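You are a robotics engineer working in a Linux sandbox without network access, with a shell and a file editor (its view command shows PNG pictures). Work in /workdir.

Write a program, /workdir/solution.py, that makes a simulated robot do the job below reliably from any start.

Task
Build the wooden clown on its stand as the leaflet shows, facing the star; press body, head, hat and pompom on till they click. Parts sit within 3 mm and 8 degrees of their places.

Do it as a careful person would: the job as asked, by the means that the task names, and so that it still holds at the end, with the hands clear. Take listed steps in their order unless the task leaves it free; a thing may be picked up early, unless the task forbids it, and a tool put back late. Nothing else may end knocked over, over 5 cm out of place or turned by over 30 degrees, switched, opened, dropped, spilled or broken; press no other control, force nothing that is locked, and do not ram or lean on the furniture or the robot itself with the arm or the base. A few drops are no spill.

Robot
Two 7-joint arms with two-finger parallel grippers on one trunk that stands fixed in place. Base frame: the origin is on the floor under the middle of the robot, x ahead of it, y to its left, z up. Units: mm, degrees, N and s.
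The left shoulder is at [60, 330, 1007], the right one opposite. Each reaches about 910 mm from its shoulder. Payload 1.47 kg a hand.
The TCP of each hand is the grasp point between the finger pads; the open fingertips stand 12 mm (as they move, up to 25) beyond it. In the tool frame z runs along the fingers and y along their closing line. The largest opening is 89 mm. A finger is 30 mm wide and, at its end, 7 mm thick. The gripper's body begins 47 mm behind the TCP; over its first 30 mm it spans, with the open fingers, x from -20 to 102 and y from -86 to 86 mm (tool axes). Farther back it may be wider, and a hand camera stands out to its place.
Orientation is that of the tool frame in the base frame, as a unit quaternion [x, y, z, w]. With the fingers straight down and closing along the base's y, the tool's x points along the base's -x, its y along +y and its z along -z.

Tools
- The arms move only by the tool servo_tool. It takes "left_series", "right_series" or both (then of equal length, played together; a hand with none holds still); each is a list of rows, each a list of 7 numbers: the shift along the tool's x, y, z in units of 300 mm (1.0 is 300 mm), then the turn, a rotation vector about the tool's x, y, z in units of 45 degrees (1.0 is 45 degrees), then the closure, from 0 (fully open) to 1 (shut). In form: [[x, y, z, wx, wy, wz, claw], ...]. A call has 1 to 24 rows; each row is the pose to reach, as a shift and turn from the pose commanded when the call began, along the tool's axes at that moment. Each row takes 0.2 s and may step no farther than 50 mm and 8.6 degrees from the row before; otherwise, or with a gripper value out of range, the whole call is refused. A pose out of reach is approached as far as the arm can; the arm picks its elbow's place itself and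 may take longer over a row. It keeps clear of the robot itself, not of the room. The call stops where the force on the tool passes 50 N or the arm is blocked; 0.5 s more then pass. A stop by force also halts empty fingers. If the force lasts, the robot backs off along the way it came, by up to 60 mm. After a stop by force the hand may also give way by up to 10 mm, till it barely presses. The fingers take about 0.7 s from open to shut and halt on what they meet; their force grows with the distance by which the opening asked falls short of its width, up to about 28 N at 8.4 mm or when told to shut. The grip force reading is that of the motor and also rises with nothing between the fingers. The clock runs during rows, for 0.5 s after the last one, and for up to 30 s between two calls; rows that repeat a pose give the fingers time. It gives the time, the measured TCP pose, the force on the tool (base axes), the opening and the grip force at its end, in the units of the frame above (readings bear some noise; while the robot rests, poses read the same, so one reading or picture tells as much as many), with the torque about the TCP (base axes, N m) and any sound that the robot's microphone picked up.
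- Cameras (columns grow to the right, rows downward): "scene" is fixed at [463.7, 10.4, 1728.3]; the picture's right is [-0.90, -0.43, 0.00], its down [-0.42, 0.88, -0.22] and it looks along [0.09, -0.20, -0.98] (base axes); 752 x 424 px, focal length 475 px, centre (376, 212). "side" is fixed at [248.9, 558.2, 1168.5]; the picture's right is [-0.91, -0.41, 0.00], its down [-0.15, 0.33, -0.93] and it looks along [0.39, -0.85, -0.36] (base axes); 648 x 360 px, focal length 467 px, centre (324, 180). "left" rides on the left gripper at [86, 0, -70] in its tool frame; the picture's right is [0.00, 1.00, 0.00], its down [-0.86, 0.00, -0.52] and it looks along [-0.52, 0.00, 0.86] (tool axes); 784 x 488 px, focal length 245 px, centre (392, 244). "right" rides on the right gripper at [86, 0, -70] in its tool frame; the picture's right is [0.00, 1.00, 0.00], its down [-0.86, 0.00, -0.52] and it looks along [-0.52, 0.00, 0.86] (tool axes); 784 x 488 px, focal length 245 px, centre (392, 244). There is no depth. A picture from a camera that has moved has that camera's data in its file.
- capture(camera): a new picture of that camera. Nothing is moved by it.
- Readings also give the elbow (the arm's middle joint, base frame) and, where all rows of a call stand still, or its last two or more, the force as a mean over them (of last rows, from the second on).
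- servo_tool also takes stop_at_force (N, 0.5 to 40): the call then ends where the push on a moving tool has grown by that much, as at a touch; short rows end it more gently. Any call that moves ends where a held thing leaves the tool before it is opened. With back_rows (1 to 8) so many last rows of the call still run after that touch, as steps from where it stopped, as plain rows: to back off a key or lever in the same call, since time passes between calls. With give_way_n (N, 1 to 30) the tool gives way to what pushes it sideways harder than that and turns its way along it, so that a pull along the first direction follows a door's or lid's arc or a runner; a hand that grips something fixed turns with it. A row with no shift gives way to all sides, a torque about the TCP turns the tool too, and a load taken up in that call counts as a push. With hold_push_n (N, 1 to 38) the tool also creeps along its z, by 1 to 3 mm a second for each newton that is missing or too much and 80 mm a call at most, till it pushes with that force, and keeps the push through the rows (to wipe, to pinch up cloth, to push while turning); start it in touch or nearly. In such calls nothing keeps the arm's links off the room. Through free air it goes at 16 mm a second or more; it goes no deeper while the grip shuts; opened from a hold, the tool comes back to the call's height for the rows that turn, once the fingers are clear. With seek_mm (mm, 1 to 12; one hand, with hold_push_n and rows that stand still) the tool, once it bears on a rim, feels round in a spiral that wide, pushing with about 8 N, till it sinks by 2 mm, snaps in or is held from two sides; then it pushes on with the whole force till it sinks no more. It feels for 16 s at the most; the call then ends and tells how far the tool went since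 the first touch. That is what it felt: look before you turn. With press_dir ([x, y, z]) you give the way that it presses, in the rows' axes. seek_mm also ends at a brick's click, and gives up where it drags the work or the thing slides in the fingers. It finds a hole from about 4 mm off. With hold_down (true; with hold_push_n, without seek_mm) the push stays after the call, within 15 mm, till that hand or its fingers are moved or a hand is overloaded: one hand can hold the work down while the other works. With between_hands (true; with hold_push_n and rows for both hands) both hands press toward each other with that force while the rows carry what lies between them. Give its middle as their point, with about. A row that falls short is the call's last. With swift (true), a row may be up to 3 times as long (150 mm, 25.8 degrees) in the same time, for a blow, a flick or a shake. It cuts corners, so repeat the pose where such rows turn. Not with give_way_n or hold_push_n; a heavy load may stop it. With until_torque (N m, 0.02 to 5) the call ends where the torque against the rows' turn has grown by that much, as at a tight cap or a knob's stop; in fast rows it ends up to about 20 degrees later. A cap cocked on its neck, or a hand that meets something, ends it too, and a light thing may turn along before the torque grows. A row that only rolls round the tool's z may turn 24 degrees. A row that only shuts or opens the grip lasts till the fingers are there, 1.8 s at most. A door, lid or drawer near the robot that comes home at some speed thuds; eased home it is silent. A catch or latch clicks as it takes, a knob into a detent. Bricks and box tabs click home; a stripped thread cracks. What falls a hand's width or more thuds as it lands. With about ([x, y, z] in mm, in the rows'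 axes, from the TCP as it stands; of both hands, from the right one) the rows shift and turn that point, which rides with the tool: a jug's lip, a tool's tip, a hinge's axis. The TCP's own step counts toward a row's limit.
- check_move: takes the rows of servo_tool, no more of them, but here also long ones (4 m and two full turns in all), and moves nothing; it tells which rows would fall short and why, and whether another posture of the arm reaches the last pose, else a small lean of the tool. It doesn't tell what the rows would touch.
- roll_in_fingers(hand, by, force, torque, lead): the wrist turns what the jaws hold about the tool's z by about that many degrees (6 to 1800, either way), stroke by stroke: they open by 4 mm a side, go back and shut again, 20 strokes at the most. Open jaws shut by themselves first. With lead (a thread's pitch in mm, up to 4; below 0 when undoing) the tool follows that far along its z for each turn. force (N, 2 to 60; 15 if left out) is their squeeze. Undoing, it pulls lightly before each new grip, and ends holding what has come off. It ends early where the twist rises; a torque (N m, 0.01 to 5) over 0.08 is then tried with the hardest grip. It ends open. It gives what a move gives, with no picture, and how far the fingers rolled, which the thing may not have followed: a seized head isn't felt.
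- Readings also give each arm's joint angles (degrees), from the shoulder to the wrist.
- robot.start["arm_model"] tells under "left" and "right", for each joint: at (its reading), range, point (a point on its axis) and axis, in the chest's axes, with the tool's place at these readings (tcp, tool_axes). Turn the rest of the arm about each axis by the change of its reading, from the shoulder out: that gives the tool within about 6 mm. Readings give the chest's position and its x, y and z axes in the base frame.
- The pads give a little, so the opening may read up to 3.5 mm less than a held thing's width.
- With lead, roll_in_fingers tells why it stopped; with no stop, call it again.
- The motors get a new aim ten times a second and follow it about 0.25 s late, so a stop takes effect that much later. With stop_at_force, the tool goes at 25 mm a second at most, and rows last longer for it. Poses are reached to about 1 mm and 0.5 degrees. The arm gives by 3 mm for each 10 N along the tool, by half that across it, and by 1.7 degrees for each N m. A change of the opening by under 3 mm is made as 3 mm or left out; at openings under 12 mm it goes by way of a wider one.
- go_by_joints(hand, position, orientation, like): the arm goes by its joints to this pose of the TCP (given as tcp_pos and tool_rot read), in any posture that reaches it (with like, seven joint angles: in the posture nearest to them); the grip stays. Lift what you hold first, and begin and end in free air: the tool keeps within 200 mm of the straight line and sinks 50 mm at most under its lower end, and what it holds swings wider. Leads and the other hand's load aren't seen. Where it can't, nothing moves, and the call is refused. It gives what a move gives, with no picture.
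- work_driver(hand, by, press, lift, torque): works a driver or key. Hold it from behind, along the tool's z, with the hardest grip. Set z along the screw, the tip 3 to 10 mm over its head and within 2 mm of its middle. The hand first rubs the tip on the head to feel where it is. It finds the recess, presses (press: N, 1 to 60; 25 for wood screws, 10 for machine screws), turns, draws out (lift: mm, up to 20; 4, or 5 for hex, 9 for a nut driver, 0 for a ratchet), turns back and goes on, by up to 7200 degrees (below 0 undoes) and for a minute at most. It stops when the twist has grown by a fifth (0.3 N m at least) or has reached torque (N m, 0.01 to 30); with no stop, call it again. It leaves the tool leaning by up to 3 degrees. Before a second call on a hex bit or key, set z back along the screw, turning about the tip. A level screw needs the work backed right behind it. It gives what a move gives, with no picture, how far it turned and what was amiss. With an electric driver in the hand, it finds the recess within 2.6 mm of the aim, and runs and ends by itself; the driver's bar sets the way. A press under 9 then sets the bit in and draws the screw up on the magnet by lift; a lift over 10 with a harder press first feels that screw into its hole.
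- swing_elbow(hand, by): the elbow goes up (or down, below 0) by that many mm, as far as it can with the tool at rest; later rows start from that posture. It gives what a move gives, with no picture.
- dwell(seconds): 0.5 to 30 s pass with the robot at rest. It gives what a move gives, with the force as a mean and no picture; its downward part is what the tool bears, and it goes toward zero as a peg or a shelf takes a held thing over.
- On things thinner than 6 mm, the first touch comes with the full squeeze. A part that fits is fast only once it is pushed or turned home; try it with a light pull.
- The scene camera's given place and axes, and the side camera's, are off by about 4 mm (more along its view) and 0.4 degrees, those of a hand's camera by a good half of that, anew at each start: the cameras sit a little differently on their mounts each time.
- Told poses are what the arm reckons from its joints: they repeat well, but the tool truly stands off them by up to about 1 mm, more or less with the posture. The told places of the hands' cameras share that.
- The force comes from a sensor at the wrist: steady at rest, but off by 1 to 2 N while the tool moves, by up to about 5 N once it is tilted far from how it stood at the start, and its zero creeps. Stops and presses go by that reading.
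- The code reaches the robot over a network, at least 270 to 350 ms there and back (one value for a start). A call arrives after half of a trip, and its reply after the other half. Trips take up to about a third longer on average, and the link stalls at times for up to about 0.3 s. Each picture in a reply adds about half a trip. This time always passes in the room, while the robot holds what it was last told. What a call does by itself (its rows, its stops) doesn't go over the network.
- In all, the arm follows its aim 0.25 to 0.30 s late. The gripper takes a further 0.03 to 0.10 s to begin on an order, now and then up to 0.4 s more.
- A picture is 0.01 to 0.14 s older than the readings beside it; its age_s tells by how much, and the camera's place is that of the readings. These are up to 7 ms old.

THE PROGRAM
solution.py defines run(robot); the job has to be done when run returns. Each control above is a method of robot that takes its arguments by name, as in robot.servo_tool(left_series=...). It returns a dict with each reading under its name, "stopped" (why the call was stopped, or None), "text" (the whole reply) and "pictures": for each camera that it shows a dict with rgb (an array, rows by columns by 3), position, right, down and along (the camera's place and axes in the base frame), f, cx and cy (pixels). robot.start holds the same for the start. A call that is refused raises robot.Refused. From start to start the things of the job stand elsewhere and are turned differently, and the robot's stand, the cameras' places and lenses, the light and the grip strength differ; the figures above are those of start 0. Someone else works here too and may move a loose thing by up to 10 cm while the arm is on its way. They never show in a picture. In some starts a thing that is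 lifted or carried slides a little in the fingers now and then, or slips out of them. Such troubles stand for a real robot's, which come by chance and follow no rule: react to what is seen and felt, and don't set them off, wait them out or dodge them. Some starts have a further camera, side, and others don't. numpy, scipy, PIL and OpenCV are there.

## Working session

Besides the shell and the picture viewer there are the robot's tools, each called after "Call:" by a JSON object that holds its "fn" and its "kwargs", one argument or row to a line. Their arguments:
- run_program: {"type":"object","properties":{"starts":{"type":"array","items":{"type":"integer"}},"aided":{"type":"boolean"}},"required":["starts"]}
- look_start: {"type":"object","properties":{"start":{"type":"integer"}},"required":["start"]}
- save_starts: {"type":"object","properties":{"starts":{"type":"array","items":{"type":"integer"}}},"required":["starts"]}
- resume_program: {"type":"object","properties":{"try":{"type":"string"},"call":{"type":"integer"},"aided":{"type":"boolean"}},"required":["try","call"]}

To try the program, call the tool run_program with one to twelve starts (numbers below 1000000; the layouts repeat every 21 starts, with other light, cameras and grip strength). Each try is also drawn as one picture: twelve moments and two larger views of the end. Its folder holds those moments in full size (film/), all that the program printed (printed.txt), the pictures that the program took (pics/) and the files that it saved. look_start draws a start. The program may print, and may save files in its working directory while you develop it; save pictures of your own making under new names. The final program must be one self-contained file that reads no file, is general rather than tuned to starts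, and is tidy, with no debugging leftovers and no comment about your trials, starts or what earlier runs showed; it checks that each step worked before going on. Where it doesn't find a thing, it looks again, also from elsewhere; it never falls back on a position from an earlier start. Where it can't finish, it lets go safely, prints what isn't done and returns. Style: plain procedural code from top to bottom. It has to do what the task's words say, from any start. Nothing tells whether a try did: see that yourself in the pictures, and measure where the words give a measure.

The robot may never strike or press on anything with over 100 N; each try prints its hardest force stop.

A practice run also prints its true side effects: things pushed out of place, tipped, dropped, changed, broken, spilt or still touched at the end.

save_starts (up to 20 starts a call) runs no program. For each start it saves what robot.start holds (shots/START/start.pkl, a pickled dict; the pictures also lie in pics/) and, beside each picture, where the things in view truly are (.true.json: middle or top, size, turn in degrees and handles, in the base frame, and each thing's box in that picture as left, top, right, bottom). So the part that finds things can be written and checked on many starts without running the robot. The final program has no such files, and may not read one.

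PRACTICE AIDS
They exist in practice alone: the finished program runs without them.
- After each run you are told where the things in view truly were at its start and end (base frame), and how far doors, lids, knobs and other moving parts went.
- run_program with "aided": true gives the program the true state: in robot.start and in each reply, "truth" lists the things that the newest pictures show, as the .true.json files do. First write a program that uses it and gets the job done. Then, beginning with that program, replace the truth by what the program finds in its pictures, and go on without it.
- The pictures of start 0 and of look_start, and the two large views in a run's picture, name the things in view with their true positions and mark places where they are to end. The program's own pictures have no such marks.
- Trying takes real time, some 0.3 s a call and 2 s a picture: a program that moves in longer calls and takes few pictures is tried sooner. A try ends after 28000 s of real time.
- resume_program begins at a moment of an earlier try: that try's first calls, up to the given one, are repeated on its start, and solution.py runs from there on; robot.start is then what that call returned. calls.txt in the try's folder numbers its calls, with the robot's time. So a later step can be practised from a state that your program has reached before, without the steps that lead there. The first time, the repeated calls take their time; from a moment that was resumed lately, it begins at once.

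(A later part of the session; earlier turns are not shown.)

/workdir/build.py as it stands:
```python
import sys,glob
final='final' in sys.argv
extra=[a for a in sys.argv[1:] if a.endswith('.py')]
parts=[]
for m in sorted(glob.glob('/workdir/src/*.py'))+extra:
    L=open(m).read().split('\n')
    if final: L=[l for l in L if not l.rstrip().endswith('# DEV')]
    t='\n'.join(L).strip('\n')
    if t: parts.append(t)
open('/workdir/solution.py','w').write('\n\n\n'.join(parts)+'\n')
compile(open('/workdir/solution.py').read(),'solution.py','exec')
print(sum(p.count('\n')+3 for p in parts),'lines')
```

```bash
cd /workdir && sed -n 1,400p src/g_hands.py
```

```text
# ---------------------------------------------------------------- keeping track of things

STAND_LEEWAY = (np.eye(3), (2, 2, 0.3), (0.05, 0.05, 2))
CARRIER_LEEWAY = (np.eye(3), (1.5, 1.5, 1), (0.7, 0.7, 2))
PLACED_LEEWAY = (np.eye(3), (1, 1, 1.5), (2, 2, 8))
TOP_LEEWAY = (np.eye(3), (2, 2, 1), (4, 4, 3))
TOP = ('head', 'hair', 'hat', 'pompom')                         # these lean together on the neck
MARKED = (*SPINS, 'pompom')                                     # only small marks show how these lie
PLAIN = ('stand', 'shoe', 'body', 'head', 'arm', 'balloon')     # these show a sharp outline from all sides


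def the(kind):
    return next(thing for thing in THINGS if thing['kind'] == kind)


def placed_things():
    return [thing for thing in THINGS if 'seat' in thing]


def is_missing(thing):
    """Whether the last fit showed that a thing is not where it was thought to be."""
    least = 0.55 if thing['kind'] == 'stand' else 0.42 if thing['kind'] in PLAIN else 0.3
    return thing['shown'] >= 25 and thing['support'] < least


def misfit(kind, pose, place):
    """How far a part is off a place: sideways, upward, tilted, and turned about the upright."""
    off = invert(place) @ pose
    if kind in TWO_SIDED and off[2, 2] < 0:
        off = off @ flip(kind)
    return length(off[:2, 3]), off[2, 3], angle_between(off[:3, 2], UP), 0.0 if kind in ROUND else heading(off[:3, 0])


def aligned(kind, place, pose):
    """A place, turned as a round part already is."""
    if kind not in ROUND:
        return place
    place = place @ flip(kind) if kind in TWO_SIDED and pose[2, 2] < 0 else place
    return place @ frame(rotation=turn('Z', to_vector(place[:3, :3].T @ pose[:3, :3])[2]))


def place_of(kind, seat):
    """Where a seat is now: on what carries it, and turned as the stand has it."""
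    carrier = the(STEPS[kind]['carrier'])
    if carrier['kind'] in SLABS:
        return carrier['pose'] @ seat
    return frame((carrier['pose'] @ invert(carrier['seat']) @ seat)[:3, 3], (the('stand')['pose'] @ seat)[:3, :3])


def views_of(spot, slopes, things=()):
    """Close pictures of a spot from several sides, each at its own angle from straight down."""
    pictures = []
    for hand in sorted(HANDS, key=lambda hand: length(spot - ARMS[hand]['pivots'][0])):
        if ARMS[hand]['load'] is None and len(pictures) < len(slopes):
            park(OTHER[hand])
            for i, slope in list(enumerate(slopes))[len(pictures):]:
                azimuth = heading(spot - ARMS[hand]['pivots'][0]) + (-45, 45, 0)[i % 3]
                try:
                    pictures.append(watch(hand, spot, aim(azimuth, slope)[:, 2], things, pictures))
                except NoWay:
                    break
    return pictures


def check_presence(thing, picture):
    """Fits a thing to a new picture, if it is about where it was; else it counts as lost."""
    former = dict(thing)
    axes, shifts, turns = leeway_at_rest(thing)
    leeway = (axes, np.minimum(shifts, (4, 4, 0.4)), np.minimum(turns, (1.5, 1.5, 6)))
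    fit([picture], [thing], [leeway], known_things(thing), anchor=picture['hand'])
    moved = length(centre_of(thing) - centre_of(former))
    log('still there?', thing['kind'], 'support %.2f of %d moved' % (thing['support'], thing['shown']), centre_of(thing) - centre_of(former), to_vector(thing['pose'][:3, :3] @ former['pose'][:3, :3].T), truth_error(thing))  # DEV
    if is_missing(thing) or moved > 8:
        thing.update(pose=former['pose'], lost='seat' not in thing, looked=False)
        raise Setback('the %s is not where it was' % thing['kind'])
    if thing['kind'] == 'stand':
        move_stand(former['pose'])


def move_stand(former, but=()):
    """Carries the placed parts along with the stand."""
    for thing in placed_things():
        if all(thing is not other for other in but):
            thing['pose'] = the('stand')['pose'] @ invert(former) @ thing['pose']


def inspect(part):
    """Looks closely at how a loose part lies."""
    kind = part['kind']
    slopes = (62, 62, 62) if kind == 'shoe' else (55, 55, 10)[:2 + (kind in MARKED)]
    pictures = views_of(centre_of(part), slopes, [part])
    part['looked'] = True
    if pictures:
        around = known_things(part)
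        rival = look_for(pictures, kind, around, centre_of(part), 25, anywhere=True)
        best = refine(pictures, dict(part), around)
        if rival and rival['score'] > best['score'] + 0.05 * (kind not in LYING):
            best = rival
        if kind in LYING:
            best = best_spin(pictures, best, around, MODELS[kind]['rests'])
        if kind == 'pompom':
            best['pose'] = set_on_table(kind, np.eye(3), centre_of(best), anywhere=True)
            turn_to_tufts(pictures, refine(pictures, best, around), around, 0.5 if part.get('fallen') else 1.0)
            refine(pictures, best, around)
        best = settle(pictures, best, around)
        part.update(pose=best['pose'], score=best['score'], lost=best['score'] < SURE[kind] - 0.3)
        log('inspected', kind, 'score %.2f' % best['score'], truth_error(part))  # DEV


def search(thing, pictures, near, reach):
    """Looks for a lost thing in some pictures, and closer at doubtful finds; tells whether it is found."""
    kind, around = thing['kind'], known_things(thing)
    for _ in range(3):
        finds = []
        for anywhere in (False, True):
            finds += filter(None, [look_for(pictures, kind, around, near, reach, anywhere, 10)])
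            if finds and finds[0]['score'] > SURE[kind] and not thing.get('fallen'):
                break
        find = max(finds, key=lambda find: find['score'] + 0.05 * (find['pose'][2, 2] > 0.999), default=None)
        if find is None or find['score'] < SURE[kind] - 0.55:
            break
        around.append(dict(find))
        if find['score'] < SURE[kind]:
            THINGS.append(find)
            try:
                inspect(find)
            finally:
                THINGS.pop()
        if find['score'] > SURE[kind] - 0.2:
            log('found again', kind, centre_of(find), 'score %.2f' % find['score'], truth_error(find))  # DEV
            thing.update(pose=find['pose'], score=find['score'], lost=False, looked=find.get('looked', False))
            if 'seat' in thing and misfit(kind, thing['pose'], place_of(kind, thing['seat']))[0] > 4:
                del thing['seat']
            return True
    return False


def search_stand(stand, pictures, near, reach):
    """Looks for the stand with all that is on it, or else for its plate alone; tells whether it is found."""
    former, around = stand['pose'], [thing for thing in known_things(stand) if 'seat' not in thing]
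    joined('clown', [stand] + placed_things(), MODELS['stand']['middle'])
    for kind in ('clown', 'stand'):
        find = look_for(pictures, kind, around, near, reach, seeds=8)
        if find and find['score'] > SURE[kind] - 0.3:
            stand.update(pose=find['pose'], lost=False)
            log('found again stand as', kind, centre_of(find), 'score %.2f' % find['score'], truth_error(stand))  # DEV
            move_stand(former)
            return True
    return False


def lid_over(thing):
    """Points that cover wherever a lost thing may be by now, but leave the hands a way out; and their middle."""
    if thing['pose'] is None:
        return np.zeros((0, 3)), np.zeros(3)
    tall = points_of([thing] + placed_things() * (thing['kind'] == 'stand'))[:, 2].max()
    middle = np.r_[centre_of(thing)[:2], ROOM['top'] + 45 if thing.get('fallen') else tall]
    lid = middle + np.mgrid[-130:131:13, -130:131:13, 0:1].reshape(3, -1).T
    for arm in ARMS.values():
        lid = lid[distance_to(hand_pieces(arm['opening']), apply(invert(arm['pose']), lid)) > 30]
    return lid[length(lid - middle) < 135], middle


def find_again(thing):
    """Looks for a lost thing from above: first near where it was, then all over the table."""
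    clutter, (lid, middle) = ROOM['clutter'], lid_over(thing)
    for reach in (190, np.inf)[thing['pose'] is None:]:
        ROOM['clutter'] = np.r_[clutter, lid]
        try:
            if np.isinf(reach):
                empty_hands()
            pictures = sweep(25) if np.isinf(reach) else views_of(middle + 30 * UP, (25, 25, 10))
        finally:
            ROOM['clutter'] = clutter
        if (search_stand if thing['kind'] == 'stand' else search)(thing, pictures, middle, reach):
            gaps = distance_to(MODELS[thing['kind']]['core'], apply(invert(thing['pose']), clutter))
            ROOM['clutter'] = clutter[gaps > 12]
            return
    thing.update(lost='seat' not in thing, searches=thing.get('searches', 0) + 1)
    raise Setback('the %s is nowhere to be seen' % thing['kind'])


def hold_leeway(hand, slide=1.0, twist=1.0):
    """How far a held part may be off, in units of a snug hold.  It slides down the pads, along the first axis."""
    across = ARMS[hand]['pose'][:3, 1]
    down = unit(across * across[2] - UP + 0.01 * ARMS[hand]['pose'][:3, 2])
    return (np.stack([down, across, np.cross(down, across)], 1), (1.1 * slide, 0.5, 0.7 + 0.4 * twist),
            (0.5 + 0.7 * twist, 1.2 * twist, 0.5 + 0.7 * twist))


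def slid_pose(hand, pictures):
    """Of the poses to which a held part may have slid, the one that best agrees with the pictures."""
    arm, count = ARMS[hand], 400
    grips, pads = arm['grip'][None], frame((fingertip(arm['opening']) - 6) * UP)
    for scale in (1, 0.6, 0.3, 0.15):
        steps = RNG.normal(0, scale, (count, 6)) * (4, 0.3, 4, 4, 18, 4)
        grips = pads @ frame(steps[:, :3], from_vector(steps[:, 3:])) @ invert(pads) @ np.resize(grips, (count, 4, 4))
        grips = grips[np.argsort(-likeness(pictures, arm['load']['kind'], arm['pose'] @ grips))[:10]]
    return arm['pose'] @ grips[0]


def measure_hold(hand, pictures, steady=False):
    """Finds how a part sits in a hand, and tells whether it has slid much.

    Only a clear slide counts in a single picture, or if the hold is steady: just seen from all sides.
    """
    arm = ARMS[hand]
    part, around = arm['load'], known_things(arm['load'])
    kind, settled = part['kind'], arm['pose'] @ arm['settled']
    best = snug = dict(part, pose=settled, steady=steady)
    refine(pictures, snug, around, (4, 3, 2, 2), hand, hold_leeway(hand))
    margin = (0.03 if kind in PLAIN else 0.08) * (1 + (len(pictures) == 1)) + 0.08 * steady
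    rivals = [(shifted(settled, 4 * hold_leeway(hand)[0][:, 0]), 1), (part['pose'], 6)]
    if kind == 'pompom':
        turned = dict(snug)
        if turn_to_tufts(pictures, turned, around, 0.8):
            best, rivals = refine(pictures, turned, around, (4, 3, 2, 2), hand, hold_leeway(hand, 2, 6)), []
    elif snug['support'] < 0.7:
        rivals.append((slid_pose(hand, pictures), 6))
    for pose, twist in rivals:
        rival = dict(part, pose=pose, steady=steady)
        refine(pictures, rival, around, (8, 6, 4, 3, 2), hand, hold_leeway(hand, 3, twist))
        log('  rival score %.2f support %.2f against %.2f %.2f' % (rival['score'], rival['support'], best['score'], best['support']), truth_error(rival))  # DEV
        if rival['support'] > max(best['support'] + margin, 0.5) and rival['score'] > best['score']:
            best = rival
    tilt, spin = misfit(kind, best['pose'], part['pose'])[2:]
    slid = length(centre_of(best) - centre_of(part)) > 4 or max(tilt, abs(spin)) > 11
    change = invert(arm['pose']) @ best['pose'] @ invert(arm['grip'])  # DEV
    log('hold', kind, len(pictures), 'support %.2f of %d score %.2f' % (best['support'], best['shown'], best['score']), 'shift', (centre_of(best) - centre_of(part)) @ arm['pose'][:3, :3], 'turn', to_vector(change[:3, :3]), truth_error(best), 'LOOSE' * (best is not snug), 'SLID' * int(slid), 'marked %.2f' % best.get('marked', 0) if kind in SPINS else '')  # DEV
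    if is_missing(best):
        carry_loads(take_readings(LINK['robot'].dwell(seconds=1.5)))
        if abs(arm['opening'] - arm['width']) > 4 or len(pictures) > 1 and best['support'] < 0.2:
            put_away(hand)
            raise Setback('the %s is not seen in the %s hand' % (kind, hand))
    elif best is not snug or len(pictures) > 1:
        arm['grip'], part['pose'] = invert(arm['pose']) @ best['pose'], best['pose']
        if best is not snug or len(pictures) > 2:
            arm['settled'] = arm['grip']
        return slid
    return False


def check_hold(hand, pictures, steady=False):
    if measure_hold(hand, pictures, steady):
        raise Setback('the %s has slid in the fingers' % ARMS[hand]['load']['kind'])


def measure_seat(part, seat, pictures, hand, steady=False):
    """Fits a part with the stand and with what carries it; gives its seat in the base frame, as a hand reckons.

    Stand and carrier are given little leeway if they are steady: just seen from all sides.
    """
    stand, carrier = the('stand'), the(STEPS[part['kind']]['carrier'])
    things = [part, stand] + [carrier] * (carrier is not stand)
    leeways = [hold_leeway(hand) if holder_of(part) else PLACED_LEEWAY]
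    for axes, *sizes in (STAND_LEEWAY, CARRIER_LEEWAY):
        leeways.append((axes, *np.multiply(sizes, 0.15 if steady else 1)))
    formers = [thing['pose'] for thing in things]
    fit(pictures, things, leeways[:len(things)], known_things(*things), (6, 4, 3, 2, 2), hand)
    log('  fitted', ' '.join('%s %.2f/%d %s' % (t['kind'], t['support'], t['shown'], truth_error(t)) for t in things), 'spread', part.get('spread', np.zeros(6)).round(1))  # DEV
    if is_missing(carrier):
        if stand['support'] < 0.6:
            for thing, pose in zip(things, formers):
                thing['pose'] = pose
            stand['lost'] = True
            raise Setback('the stand is not where it was')
        things.pop()['pose'] = formers[2]
    move_stand(formers[1], things)
    if holder_of(part):
        ARMS[hand]['grip'] = invert(ARMS[hand]['pose']) @ part['pose']
    return place_of(part['kind'], seat)


def joined(name, things, middle):
    """Some things as one, the way the leaflet has them, with the stand's frame as its own."""
    pieces, probes = [], []
    for thing in things:
        model, seat = MODELS[thing['kind']], thing.get('seat', frame())
        pieces += [solid(piece['colours'], apply(seat, piece['corners']), piece['weight'], piece['rough'])
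                   for piece in model['pieces']]
        probes.append((apply(seat, model['probes']), model['normals'] @ seat[:3, :3].T, model['colours'],
                       model['weights'] * np.sqrt(len(model['points']))))
    points, normals, colours, weights = map(np.concatenate, zip(*probes))
    bare = distance_to(pieces, points + 1.5 * normals) > 0
    MODELS[name] = dict(MODELS['stand'], pieces=pieces, middle=middle, probes=points[bare], normals=normals[bare],
                        colours=colours[bare], weights=weights[bare] / weights[bare].sum())
    return dict(kind=name, pose=the('stand')['pose'])


def measure_lean(pictures):
    """Fits the head with all that it carries, as it leans on the neck; tells how far the pompom stands off for that."""
    base, top = joined('base', map(the, ('stand', 'body')), 0 * UP), joined('top', map(the, TOP), 128 * UP)
    around = [thing for thing in known_things() if thing['kind'] not in ('stand', 'body', *TOP)]
    fit(pictures, [base, top], [STAND_LEEWAY, TOP_LEEWAY], around, (10, 6, 4, 3, 2, 2), pictures[0]['hand'])
    log('  lean', apply(invert(base['pose']) @ top['pose'], 204 * UP[None])[0], 'supports %.2f/%d %.2f/%d' % (base['support'], base['shown'], top['support'], top['shown']), 'TRUE', true_seat(the('pompom')))  # DEV
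    if min(base['support'], top['support']) < 0.4:
        return 0.0
    former, the('stand')['pose'] = the('stand')['pose'], base['pose']
    move_stand(former)
    for kind in TOP:
        the(kind)['pose'] = top['pose'] @ the(kind)['seat']
    return length(apply(invert(base['pose']) @ top['pose'], 204 * UP[None])[0, :2])


def hanging_pose(kind, place, pictures):
    """Of the poses in which a part may hang on its peg, the one that best agrees with the pictures."""
    count, entry = 500, STEPS[kind]['entry']
    steps = np.c_[RNG.uniform(0, entry, count), RNG.normal(0, 3, (count, 2)), RNG.uniform(-180, 180, count)]
    steps[::2, 0] = 0
    for scale in (1, 0.4, 0):
        poses = place @ frame(np.clip(steps[:, :1], 0, entry + 2) * UP, turn('XYZ', *steps[:, 1:].T))
        order = np.argsort(-likeness(pictures, kind, poses))
        steps = steps[order[np.arange(count) % 10]] + RNG.normal(0, scale, (count, 4)) * (3, 3, 3, 8)
    return poses[order[0]]


def tip_is_bare(place, pictures):
    """Whether the pictures from above show the tip of the hat at the place where the pompom should cover it."""
    points, shares = apply(place, np.mgrid[-1:2:2, -1:2:2, 1:6:2].reshape(3, -1).T), []
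    for picture in pictures:
        index, seen = index_at(picture, points)
        seen &= picture['pose'][2, 3] > place[2, 3]
        shares += list(MODELS['colours'][index[seen]][:, MAIN_COLOURS['hat']].sum(1))
    return sum(shares) > 0.35 * len(shares)


def judge_seat(part, pictures):
    """Notes as a placed part's fault what the pictures show to be wrong with it; more lenient after each correction."""
    kind, hand, around = part['kind'], pictures[0]['hand'], known_things(part)
    lean = measure_lean(pictures) if kind == 'pompom' and all('seat' in the(each) for each in TOP) else 0
    part['pose'] = place_of(kind, part['seat'])
    place = measure_seat(part, part['seat'], pictures, hand)
    if part['support'] < 0.75:
        rival = dict(kind=kind, pose=hanging_pose(kind, place, pictures))
        refine(pictures, rival, around, (4, 3, 2, 2), hand, (np.eye(3), (1, 1, 2), (4, 4, 8)))
        log('  hanging support %.2f against %.2f' % (rival['support'], part['support']), truth_error(rival))  # DEV
        if rival['support'] > max(part['support'] + 0.1, 0.5):
            part.update(pose=rival['pose'], support=rival['support'])
    if kind == 'head' and spin_to_marks(pictures, part, around):
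        refine(pictures, part, around, (4, 3, 2, 2), hand, PLACED_LEEWAY)
    side, height, tilt, spin = misfit(kind, part['pose'], place)
    leniency = min(part.get('corrections', 0), 3)
    if (tip_is_bare(place, pictures) if kind == 'pompom' else is_missing(part)) or side > 4 or tilt > 25:
        part['fault'] = 'is off its peg'
    elif abs(spin) > 3.5 + (0.5 if kind == 'arm' else 1.0) * leniency:
        part['fault'] = 'sits askew'
    elif kind == 'head' and part['marked'] < 0.25 and not leniency:
        part['fault'] = 'is not checked'
    elif kind in CLICKING and not part['clicked']:
        part['fault'] = 'has not clicked'
    elif height > (2.8 if kind in ('arm', 'balloon') else 2.1) + 0.3 * leniency:
        part['fault'] = 'sits askew'
    elif lean > 1.7 + 0.3 * leniency:
        part['fault'] = 'leans'
    else:
        part['fault'] = None
    log('SEAT', kind, 'side %.1f height %.1f tilt %.1f spin %.1f' % (side, height, tilt, spin), part['fault'], 'TRUE', true_seat(part))  # DEV
    return place


# ---------------------------------------------------------------- handling

def go_to(hand, pose, posture):
    joints, reached = inverse(hand, pose, posture, 14)
    if not reached[0]:
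        raise Setback('the %s arm does not reach' % hand)
    travel(hand, joints[0])


def feel_to(hand, goal, force=6.0, stride=5.0):
    """Moves the tool straight to a pose, or till it touches, and leaves no push; tells how far it stays short."""
    arm = ARMS[hand]
    free = arm['force']
    for _ in range(4):
        before = arm['pose'][:3, 3]
        stopped = glide(hand, [goal], stride, stop_at_force=force)['stopped']
        short = (goal - arm['pose'])[:3, 3]
        if not stopped or length(arm['pose'][:3, 3] - before) < 1.5:
            break
    if not stopped and length(short) > 1.2 and (free - arm['force']) @ unit(short) > 1.5:
        glide(hand, [shifted(arm['pose'], -0.8 * short)])
    return length(short)


def press(hand):
    """Pushes straight down, harder and harder, until a click is heard or the hand slides; then eases off."""
    arm, clicks = ARMS[hand], LINK['clicks']
    start, free, asked = arm['pose'][:3, 3], arm['force'], np.zeros(3)
    for _ in range(24):
        step = -2.2 * UP + 0.3 * (arm['force'] - free) * [1, 1, 0]
        if glide(hand, [shifted(arm['pose'], step)], rest=1)['stopped']:
            return
        asked += step
        if LINK['clicks'] > clicks or start[2] - arm['pose'][2, 3] > 5.5 or (arm['force'] - free)[2] > 43:
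            break
    log('pressed', 'F', arm['force'] - free, 'moved', arm['pose'][:3, 3] - start, 'asked', asked, 'CLICK' * (LINK['clicks'] > clicks))  # DEV
    glide(hand, [shifted(arm['pose'], 0.92 * (arm['pose'][:3, 3] - start - asked))], 6)


def roomy_opening(tool, width, obstacles):
```

```bash
cd /workdir && sed -n 400,790p src/g_hands.py
```

```text
def roomy_opening(tool, width, obstacles):
    """The widest useful opening that leaves the fingers as much room as a narrow one."""
    openings = [min(width + extra, FULL_OPENING) for extra in (PLAY, 14, 22)]
    gaps = [min(hand_gap(np.array([tool, backed(tool, 20)]), opening, obstacles, 5).min(),
                room_gap(apply(tool, hand_points(opening))).min() + 3) for opening in openings]
    return [opening for opening, gap in zip(openings, gaps) if gap >= min(gaps[0], 4)][-1]


def reach_for(part, move):
    """Brings the open hand before a part and looks; gives the tool's pose for the grip."""
    hand, former = move['hand'], move['place']
    tool, part['pose'] = former @ move['grip'], former
    park(OTHER[hand])
    go_to_open(hand, tool, move['posture'], roomy_opening(tool, move['width'], obstacles_besides(part)))
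    check_presence(part, snapshot(hand))
    change = part['pose'] @ invert(former)
    pads = backed(tool, 5 - fingertip(move['width']))[:3, 3]
    swing = turn('Z', 0 if part['kind'] in ROUND else to_vector(change[:3, :3])[2])
    return frame(apply(change, pads[None])[0] * [1, 1, 0] + pads * UP, swing) @ shifted(tool, -pads)


def go_to_open(hand, tool, posture, opening):
    """Brings a hand with some opening to where it comes in from; it travels with the narrower opening."""
    if opening < ARMS[hand]['opening']:
        get_clear(hand)
        set_opening(hand, opening)
    go_to(hand, backed(tool, BACK_OFF), posture)
    if opening > ARMS[hand]['opening'] + 1:
        set_opening(hand, opening)


def come_in(hand, tool):
    """Comes in along the fingers, and eases them off the table if that holds them up; tells whether they got there."""
    arm = ARMS[hand]
    glide(hand, [backed(tool, BACK_OFF - 12)])
    short = feel_to(hand, tool)
    if 0.8 < short < 4:
        glide(hand, [shifted(arm['pose'], UP) if (arm['pose'] - tool)[2, 3] > 1.2 else tool])
    return short < 4


def take_hold(hand, part, tool, width):
    arm = ARMS[hand]
    start = arm['pose']
    if come_in(hand, tool):
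        set_opening(hand, 0)
        log('gripped', part['kind'], 'opening', arm['opening'], 'of', width)  # DEV
        if max(EMPTY, width - 14) < arm['opening'] < width + 5:
            across = arm['pose'][:3, 1]
            part['pose'] = shifted(part['pose'], across * (across @ (arm['pose'] - tool)[:3, 3]))
            grip = invert(arm['pose']) @ part['pose']
            arm.update(load=part, grip=grip, settled=grip, width=width, since=part.get('setbacks', 0))
            return
        set_opening(hand, max(width, arm['opening']) + PLAY)
    glide(hand, [start])
    part.update(misses=part.get('misses', 0) + 1, looked=False, fallen=True)
    raise Setback('the %s hand got no hold of the %s' % (hand, part['kind']))


def let_go(hand):
    """Opens the fingers a little and backs off along them."""
    arm = ARMS[hand]
    arm['load'] = None
    set_opening(hand, max(arm['width'], arm['opening']) + PLAY)
    glide(hand, [backed(arm['pose'], BACK_OFF)], 10)


def put_away(hand, count=400):
    """Lays what a hand holds onto a free spot of the table, as low as it can lie while it is in the fingers."""
    arm = ARMS[hand]
    part = arm['load']
    if part is None:
        return
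    park(OTHER[hand])
    feel_to(hand, shifted(arm['pose'], LIFT * UP), 8, 8)
    kind, spots = part['kind'], free_spots(part, 4) or [arm['pose'][:3, 3]]
    axes = aim(RNG.uniform(-90, 90, count), RNG.uniform(0, 55, count), RNG.uniform(0, 360, count))
    tools = set_on_table(kind, axes @ arm['grip'][:3, :3], np.resize(spots, (count, 3))) @ invert(arm['grip'])
    corners = np.concatenate([piece['corners'] for piece in hand_pieces(arm['width'])])
    tools = shifted(tools, np.maximum(0, ROOM['top'] + 4 - apply(tools, corners)[..., 2].min(1))[:, None] * UP)
    costs, postures = rate(hand, tools, np.full(count, arm['width']), obstacles_besides(part), LIFT)
    costs += centre_of(dict(part, pose=tools @ arm['grip']))[:, 2] / 2
    goal = shifted(arm['pose'], (ROOM['top'] + 20 - arm['pose'][2, 3]) * UP)
    for i in np.argsort(costs)[:min(6, np.isfinite(costs).sum())]:
        try:
            go_to(hand, shifted(tools[i], LIFT * UP), postures[i])
        except NoWay:
            continue
        goal = shifted(tools[i], -2 * UP)
        break
    feel_to(hand, goal, 3)
    let_go(hand)
    part.update(lost=True, fallen=True, misses=0)


def empty_hands(but=None):
    for hand in HANDS:
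        if ARMS[hand]['load'] is not but:
            put_away(hand)


def make_stroke(move, thing):
    """Pushes with the shut fingers, or drags under their tips, if a thing is still there; tells how far they went."""
    hand, path, former = move['hand'], move['path'], centre_of(thing)
    arm = ARMS[hand]
    park(OTHER[hand])
    go_to_open(hand, move['tool'], move['posture'], 0)
    check_presence(thing, snapshot(hand))
    tool = shifted(move['tool'], (centre_of(thing) - former) * [1, 1, 0])
    arrived = come_in(hand, tool)
    if arrived and move['on_top']:
        feel_to(hand, shifted(arm['pose'], -7 * UP), 3, 2)
        glide(hand, [arm['pose']] * 3 + [shifted(arm['pose'], path[-1])], 4, hold_push_n=7,
              press_dir=(-arm['pose'][2, :3]).tolist())
    elif arrived:
        for goal in shifted(tool, path + (arm['pose'][2, 3] - tool[2, 3]) * UP):
            if feel_to(hand, goal) > 3:
                break
    clear = shifted(arm['pose'], 6 * UP if move['on_top'] else -3 * unit(path[-1] - path[-2]))
    went = (arm['pose'] - tool)[:3, 3] @ unit(path[-1])
    glide(hand, [clear, backed(clear, BACK_OFF)], 10)
    return went


def shove(part, move):
    """Pushes or drags a loose part along the table."""
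    pushed = max(0, make_stroke(move, part) - 8) * unit(move['path'][-1])
    part.update(pose=shifted(part['pose'], pushed), lost=True, fallen=True, misses=0, shoves=part.get('shoves', 0) + 1)


def pick(part, move):
    hand, way = move['hand'], UP
    arm = ARMS[hand]
    take_hold(hand, part, reach_for(part, move), move['width'])
    if part['kind'] == 'balloon' and part['pose'][2, 2] > 0.9:      # its stick jams as it leans in the hole
        pivot, lean = apply(part['pose'], 7 * UP[None])[0], to_vector(swing_between(part['pose'][:3, 2], UP))
        feel_to(hand, frame(pivot, from_vector(min(4, length(lean)) * unit(lean))) @ shifted(arm['pose'], -pivot))
        way = part['pose'][:3, 2]
    if feel_to(hand, shifted(arm['pose'], LIFT * way), 12, 8) > LIFT - 15:
        let_go(hand)
        part.update(misses=part.get('misses', 0) + 1, looked=False, fallen=True)
        raise Setback('the %s is stuck' % part['kind'])
    check_hold(hand, [snapshot(hand)])


def set_down(part, move):
    hand = move['hand']
    arm = ARMS[hand]
    park(OTHER[hand])
    go_to(hand, shifted(move['place'] @ invert(arm['grip']), LIFT * UP), move['posture'])
    check_hold(hand, [snapshot(hand)])
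    tool = move['place'] @ invert(arm['grip'])
    tool = shifted(tool, max(0, 1 - room_gap(apply(tool, hand_points(arm['opening']))).min()) * UP)
    glide(hand, [shifted(tool, 15 * UP)])
    feel_to(hand, shifted(tool, -UP), 4, 3)
    let_go(hand)
    doubtful = abs(move['place'][2, 2]) < 0.999 or part['kind'] == 'pompom'
    part.update(pose=move['place'], looked=False, fallen=doubtful, misses=0)
    check_presence(part, snapshot(hand))


def rate_hand_overs(part, move, places):
    """What it costs to pass a part over at each of some poses, and the postures of both arms.

    It is best done low over a free stretch of table, and on the way to the stand.
    """
    taker, giver, obstacles = move['hand'], OTHER[move['hand']], obstacles_besides(part)
    holds = {giver: (invert(ARMS[giver]['grip']), ARMS[giver]['width']), taker: (move['grip'], move['width'])}
    spots, flat = centre_of(dict(part, pose=places)), obstacles[thin_out(obstacles * [1, 1, 0], 12), :2]
    carried = length(spots - centre_of(part)) + length(spots - centre_of(the('stand')))
    costs = exposure(spots) * (6 + carried / 40) + np.maximum(0, 60 - KDTree(flat).query(spots[:, :2])[0]) / 30
    live, postures = np.arange(len(places)), {hand: np.zeros((len(places), 7)) for hand in HANDS}
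    for hand in HANDS:
        tools, width = places[live] @ holds[hand][0], holds[hand][1]
        cost, postures[hand][live] = rate(hand, tools, np.full(len(live), width), obstacles, 0, alone=True)
        room = room_gap(apply(tools, hand_points(width + 22)[::10])).min(1, initial=30)
        costs[live] += cost + np.where((hand_gap(tools, width, obstacles, 30) > 25) & (room > 15), 0, np.inf)
        live = live[np.isfinite(costs[live])]
    if len(live):
        gaps = arm_gaps('right', postures['right'][live], obstacles, postures['left'][live])
        costs[live] += np.where(gaps > 15, np.maximum(0, 30 - gaps) / 10, np.inf)
    return costs, postures


def meeting_postures(part, move, count=1500):
    """The postures in which both hands best hold a part at once: picked by chance, then bettered."""
    giver, middle = OTHER[move['hand']], frame(MODELS[part['kind']]['middle'])
    across = unit(invert(ARMS[giver]['grip'])[:3, 2] - move['grip'][:3, 2]) * (1 if giver == 'right' else -1)
    axes = (from_vector(RNG.normal(0, 22, (count, 3)) * [1, 0, 1]) @ turn('Y', RNG.uniform(0, 360, count))
            @ Rotation.align_vectors([0, 1, 0], across)[0].as_matrix())
    spots = RNG.uniform((ROOM['front'] + 50, -300, 60), (700, 150, 230), (count, 3)) + ROOM['top'] * UP
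    for _ in range(3):
        costs, postures = rate_hand_overs(part, move, frame(spots, axes) @ invert(middle))
        if not np.isfinite(costs.min()):
            raise Setback('the hands find no place to meet')
        DEV['meet'] = (spots[np.isfinite(costs)], costs[np.isfinite(costs)]); log('meeting', spots[costs.argmin()], 'cost %.1f' % costs.min(), np.isfinite(costs).sum())  # DEV
        best = np.resize(np.argsort(costs)[:min(12, np.isfinite(costs).sum())], 400)
        steps = RNG.normal(0, 1, (len(best), 6)) * (20, 25, 15, 7, 7, 7) * (np.arange(len(best)) >= 12)[:, None]
        spots, axes = spots[best] + steps[:, :3], from_vector(steps[:, 3:]) @ axes[best]
    return {hand: postures[hand][costs.argmin()] for hand in HANDS}


def pass_over(part, move):
    taker, giver = move['hand'], OTHER[move['hand']]
    postures = meeting_postures(part, move)
    park(taker)
    travel(giver, postures[giver])
    fingers = hand_points(ARMS[giver]['width'] + PLAY)
    tool = part['pose'] @ move['grip']
    go_to_open(taker, tool, postures[taker], roomy_opening(tool, move['width'], apply(ARMS[giver]['pose'], fingers)))
    pictures = [snapshot(hand) for hand in HANDS]
    check_hold(giver, pictures)
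    tool = part['pose'] @ move['grip']
    if hand_gap(tool[None], ARMS[taker]['opening'], apply(ARMS[giver]['pose'], fingers))[0] < 0:
        raise Setback('the fingers are in the way of each other')
    seen = refine(pictures, dict(part), known_things(part), (3, 2, 2), taker, (np.eye(3), (3, 3, 3), (1, 1, 1)))
    ARMS[giver]['load'], part['pose'] = None, seen['pose']
    try:
        take_hold(taker, part, seen['pose'] @ move['grip'], move['width'])
    except Setback:
        ARMS[giver]['load'] = part
        raise
    let_go(giver)
    check_hold(taker, [snapshot(hand) for hand in HANDS])


def side_views(hand, part, spot, coming):
    """Pictures of a held part and the peg at a spot, taken from two sides by the free hand."""
    pictures, carrier = [], the(STEPS[part['kind']]['carrier'])
    for side in (-35, 35):
        ideal = aim(heading(spot - ARMS[hand]['pivots'][0]) + side, 70)[:, 2]
        try:
            pictures.append(watch(hand, spot + 5 * UP, ideal, [part, carrier], pictures, coming))
        except NoWay:
            break
    return pictures


def line_up(hand, part, seat, pictures):
    """Brings a held part just over its peg, looking again after each correction; gives the tool's pose at the seat."""
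    arm, kind = ARMS[hand], part['kind']
    sides = len(pictures)
    for look in range(4):
        pictures, steady = pictures + [snapshot(hand)], look > 0 and sides > 1
        check_hold(hand, pictures, steady)
        tool = aligned(kind, measure_seat(part, seat, pictures, hand, steady), part['pose']) @ invert(arm['grip'])
        above = shifted(tool, (STEPS[kind]['entry'] + 4) * UP)
        shift, swing = (above - arm['pose'])[:3, 3], length(to_vector(above[:3, :3] @ arm['pose'][:3, :3].T))
        log('  line up: shift', shift, 'swing %.1f' % swing)  # DEV
        glide(hand, [shifted(above, 4 * UP)] * int(length(shift[:2]) > 2 or swing > 5) + [above], 10)
        if length((arm['pose'] - above)[:2, 3]) > 0.3:
            glide(hand, [above])
        if length(shift) < 2 and swing < 4:
            break
        pictures = [snapshot(OTHER[hand])] if sides else []
    return tool


def find_entry(hand, kind, tool, drop):
    """Feels whether a held part enters; the balloon's blunt stick taps round its hole.  Gives the tool's pose."""
    entry = STEPS[kind]['entry']
    for tap in range(10 if kind == 'balloon' else 1):
        probe = shifted(tool, 0.55 * np.sqrt(tap) * turn('Z', 137.5 * tap)[:, 0])
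        if tap:
            glide(hand, [shifted(ARMS[hand]['pose'], 3 * UP), shifted(probe, (entry + 3) * UP)])
        if feel_to(hand, shifted(probe, max(drop, entry - 7) * UP), 4, 1.5) < 4.5:
            log('  entered at tap', tap)  # DEV
            feel_to(hand, shifted(probe, drop * UP), 6, 4)
            break
    return probe


def lower_onto(hand, part, seat, tool, drop, steady):
    """Slides a held part down its peg, to a height of drop over its seat, and makes sure that it is on."""
    arm, kind = ARMS[hand], part['kind']
    entry, clicks = STEPS[kind]['entry'], LINK['clicks']
    stray = RNG.normal(0, min(0.4 * part.get('peg misses', 0), 1), 3) * [1, 1, 0]
    tool = find_entry(hand, kind, shifted(tool, stray), drop)
    for _ in range(3):
        pictures = [snapshot(each) for each in HANDS]
        measure_hold(hand, pictures)
        place = measure_seat(part, seat, pictures, hand, steady)
        side, height, tilt, spin = misfit(kind, part['pose'], place)
        log('descended', kind, 'side %.1f height %.1f of %.0f tilt %.1f spin %.1f' % (side, height, drop, tilt, spin), 'hand', (arm['pose'] - tool)[:3, 3], 'F', arm['force'])  # DEV
        if LINK['clicks'] == clicks and (side > 3.5 or height > entry - 2.5 or tilt > 25):
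            break
        middle, upright = centre_of(part) if kind in ROUND else part['pose'][:3, 3], aligned(kind, place, part['pose'])
        swing = upright[:3, :3] @ part['pose'][:3, :3].T if tilt > 4 else turn('Z', -spin)
        goal = frame(middle, swing) @ shifted(arm['pose'], -middle)
        if tilt > 4 or abs(spin) > 1.5:
            feel_to(hand, goal)
        down = height < drop + 3 + 1.5 * (kind in CLICKING) or LINK['clicks'] > clicks
        if down or feel_to(hand, shifted(goal, (drop - height) * UP), 8, 3) < 2:
            return
    else:
        if kind != 'shoe' or height < 25:
            return
    glide(hand, [shifted(arm['pose'], (tool[2, 3] + entry + HOVER - arm['pose'][2, 3]) * UP)], 6)
    part.update({'peg misses': part.get('peg misses', 0) + 1, 'fallen': True})
    ROOM['jostled'] = part['peg misses'] % 2 == 0
    raise Setback('the %s missed its peg' % kind)


def mount(part, move):
    hand, stand, kind = move['hand'], the('stand'), part['kind']
    arm, entry, clicks = ARMS[hand], STEPS[kind]['entry'], LINK['clicks']
    seat = min(free_seats(kind), key=lambda seat: misfit(kind, move['place'], place_of(kind, seat))[0])
    drop = max(0, misfit(kind, move['place'], place_of(kind, seat))[1])
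    tool = move['place'] @ invert(arm['grip'])
    coming = inverse(hand, np.array([tool, backed(tool, BACK_OFF)]), move['posture'], 14)[0]
    park(OTHER[hand])
    try:
        go_to(hand, shifted(tool, (entry - drop + HOVER) * UP), move['posture'])
        check_presence(stand, snapshot(hand))
        pictures = side_views(OTHER[hand], part, place_of(kind, seat)[:3, 3] + entry * UP, coming)
        lower_onto(hand, part, seat, line_up(hand, part, seat, pictures), drop, len(pictures) > 1)
        if DEV.get('peg press'): clicks += 1  # DEV
        if kind in CLICKING and LINK['clicks'] == clicks:
            press(hand)
        let_go(hand)
    finally:
        side, height = misfit(kind, part['pose'], place_of(kind, seat))[:2]
        if not holder_of(part) and side < 8 and height < entry + HOVER + 5:       # let go, or slipped out over its peg
            part.update(seat=seat, pose=place_of(kind, seat), clicked=LINK['clicks'] > clicks, lost=False,
                        fault='is not checked')
    judge_seat(part, [snapshot(hand), snapshot(OTHER[hand])])


def straighten(part, place):
    """Takes a placed part again, and turns it and pushes it to where it belongs."""
    kind = part['kind']
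    move = plan_touch(part, *grips_for(part), aligned(kind, place, part['pose']))
    hand, clicks, tool = move['hand'], LINK['clicks'], reach_for(part, move)
    arm, reckoned = ARMS[hand], shifted(place, (part['pose'] - move['place'])[:3, 3] * [1, 1, 0])
    take_hold(hand, part, tool, move['width'])
    goal, height = aligned(kind, reckoned, part['pose']) @ invert(arm['grip']), misfit(kind, part['pose'], place)[1]
    feel_to(hand, shifted(goal, height * UP), 8, 2)
    for _ in range(5 if kind == 'hat' else 1):
        feel_to(hand, shifted(goal, min(height, 0) * UP), 8, 2)
        if length((goal - arm['pose'])[:2, 3]) < 0.45:
            break
    if kind in CLICKING and not part['clicked'] and LINK['clicks'] == clicks:
        press(hand)
    let_go(hand)
    part.update(pose=place, clicked=part['clicked'] or LINK['clicks'] > clicks)


def swivel(shoe, place):
    """Turns a placed shoe by its toe, whatever it carries by now.  Only the last stroke counts as a correction."""
    move = plan_swivel(shoe, place)
    make_stroke(move, the('stand'))
    shoe.update(pose=move['place'], corrections=shoe['corrections'] - (not move['whole']))


def press_home(part, place):
    """Presses on the top of a placed part with the fingertips, which hold its peg between them."""
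    move = plan_touch(part, *pressing_grips(part['kind']), part['pose'])
    hand, clicks = move['hand'], LINK['clicks']
    ARMS[hand]['width'] = move['width']
    if come_in(hand, reach_for(part, move)):
        set_opening(hand, 0)
        press(hand)
    let_go(hand)
    part.update(pose=place, clicked=LINK['clicks'] > clicks, misses=part.get('misses', 0) + 1)


def put_right(part):
    """Takes a closer look at a placed part that seems faulty, and mends what this shows."""
    kind = part['kind']
    slopes = (68, 55, 20) if kind != 'pompom' else (60, 45, 20)
    pictures = views_of(centre_of(part), slopes[:2 + (kind in MARKED)], [part])
    place = judge_seat(part, pictures) if pictures else part['pose']
    fault, (_, height, _, spin) = part['fault'], misfit(kind, part['pose'], place)
    if fault:
        part['corrections'] = part.get('corrections', 0) + 1
    if fault in ('has not clicked', 'sits askew', 'leans'):
        empty_hands()
    if fault == 'is off its peg' and part['corrections'] > 2 * part['clicked']:
        part.update(lost=True, fallen=True)
    elif fault == 'has not clicked':
        press_home(part, place)
    elif fault == 'sits askew' and kind == 'body' and abs(spin) > 90 and not part['clicked']:
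        del part['seat']        # back to front on two pegs: it has to come off again
    elif fault == 'sits askew' and kind == 'shoe' and height < 2.5:
        swivel(part, place)
    elif fault == 'sits askew':
        straighten(part, place)
    elif fault == 'leans':
        straighten(the('hat'), the('stand')['pose'] @ the('hat')['seat'])
```

```bash
cd /workdir && cat smoke.py | head -40 && ./py build.py stress_tail.py && ls runs | tail -30 && cat lg
```

```text
"""offline: study() on the survey pictures of some runs, and a first plan"""
from dev import *
for run in sys.argv[1:]:
    run=os.path.basename(run); n=int(run.split('start')[-1])%21
    load_arms(pickle.load(open(f'/workdir/shots/{n%20}/start.pkl','rb')))
    ps=[loadpic(f) for f in sorted(glob.glob(f'/workdir/runs/{run}/p0*.png'))[:12]]
    ROOM.update(top=740.0, front=490.0, wall=-480.0, leaflet=([0],[845.0]), clutter=np.zeros((0, 3))); THINGS.clear()
    for p in ps: p['pose']=p['told']
    for h in HANDS: ARMS[h]['parked']=inverse(h,PARKING[h])[0][0]
    DEV['out']=open('/tmp/smoke_%s.log'%run,'w'); study(ps)
    old=pickle.load(open(sorted(glob.glob(f'/workdir/runs/{run}/p*.pkl'))[12],'rb'))['things']
    worst=[]
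    for t in THINGS:
        if t['pose'] is None: worst.append(t['kind']+' LOST'); continue
        o=min([o for o in old if o['kind']==t['kind'] and o['pose'] is not None],key=lambda o:length(centre_of(o)-centre_of(t)),default=None)
        if o is None: worst.append(t['kind']+' new'); continue
        d=length(centre_of(o)-centre_of(t)); a=length(to_vector(o['pose'][:3,:3]@t['pose'][:3,:3].T)) if t['kind'] not in ROUND else angle_between(o['pose'][:3,2],t['pose'][:3,2])
        if d>1.5 or a>15 or t['score']<o['score']-0.1: worst.append('%s d%.1f a%.0f %.2f/%.2f'%(t['kind'],d,a,t['score'],o['score']))
    print(run,len(ROOM['clutter']),' | '.join(worst),flush=True)
3086 lines
029_start116
029_start117
029_start118
029_start119
029_start120
030_start121
030_start122
030_start123
030_start124
030_start125
030_start126
030_start127
030_start128
030_start129
030_start130
030_start131
030_start132
031_start132
032_start1
032_start11
032_start15
032_start19
032_start4
032_start8
033_start13
033_start16
033_start2
033_start20
033_start5
033_start9
#!/bin/bash
# lg RUN [level] [from] [to] : compact view of a dev log. level 0: key events; 1: + fits; 2: all
f=runs/$1/log.txt; lv=${2:-0}; a=${3:-0}; b=${4:-99999}
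awk -v a=$a -v b=$b -F'[][|]' '{ if ($0 ~ /^\[[0-9]+\|/) t=$2+0; if (t>=a && t<=b) print }' $f | case $lv in
0) grep -E "\] (==|SETBACK|EXCEPTION|SEAT|pressed|STOPPED|HEARD|found again)|^[^[]" | sed -E 's/width [0-9.]+//; s/size \[[^]]*\] //; s/  +/ /g' | cut -c1-170;;
1) grep -v -E "\] (hop|picture|  candidate|glide|watch|refused|  rival|  settle)" | sed -E 's/spread \[.*//; s/  +/ /g' | cut -c1-230;;
*) sed -E 's/  +/ /g' | cut -c1-260;;
esac
```

```bash
cd /workdir && time ./py smoke.py runs/030_start121 runs/030_start122
```

```text
030_start121 4182 
030_start122 4475 
real	0m55.843s
user	0m55.089s
sys	0m0.253s
```

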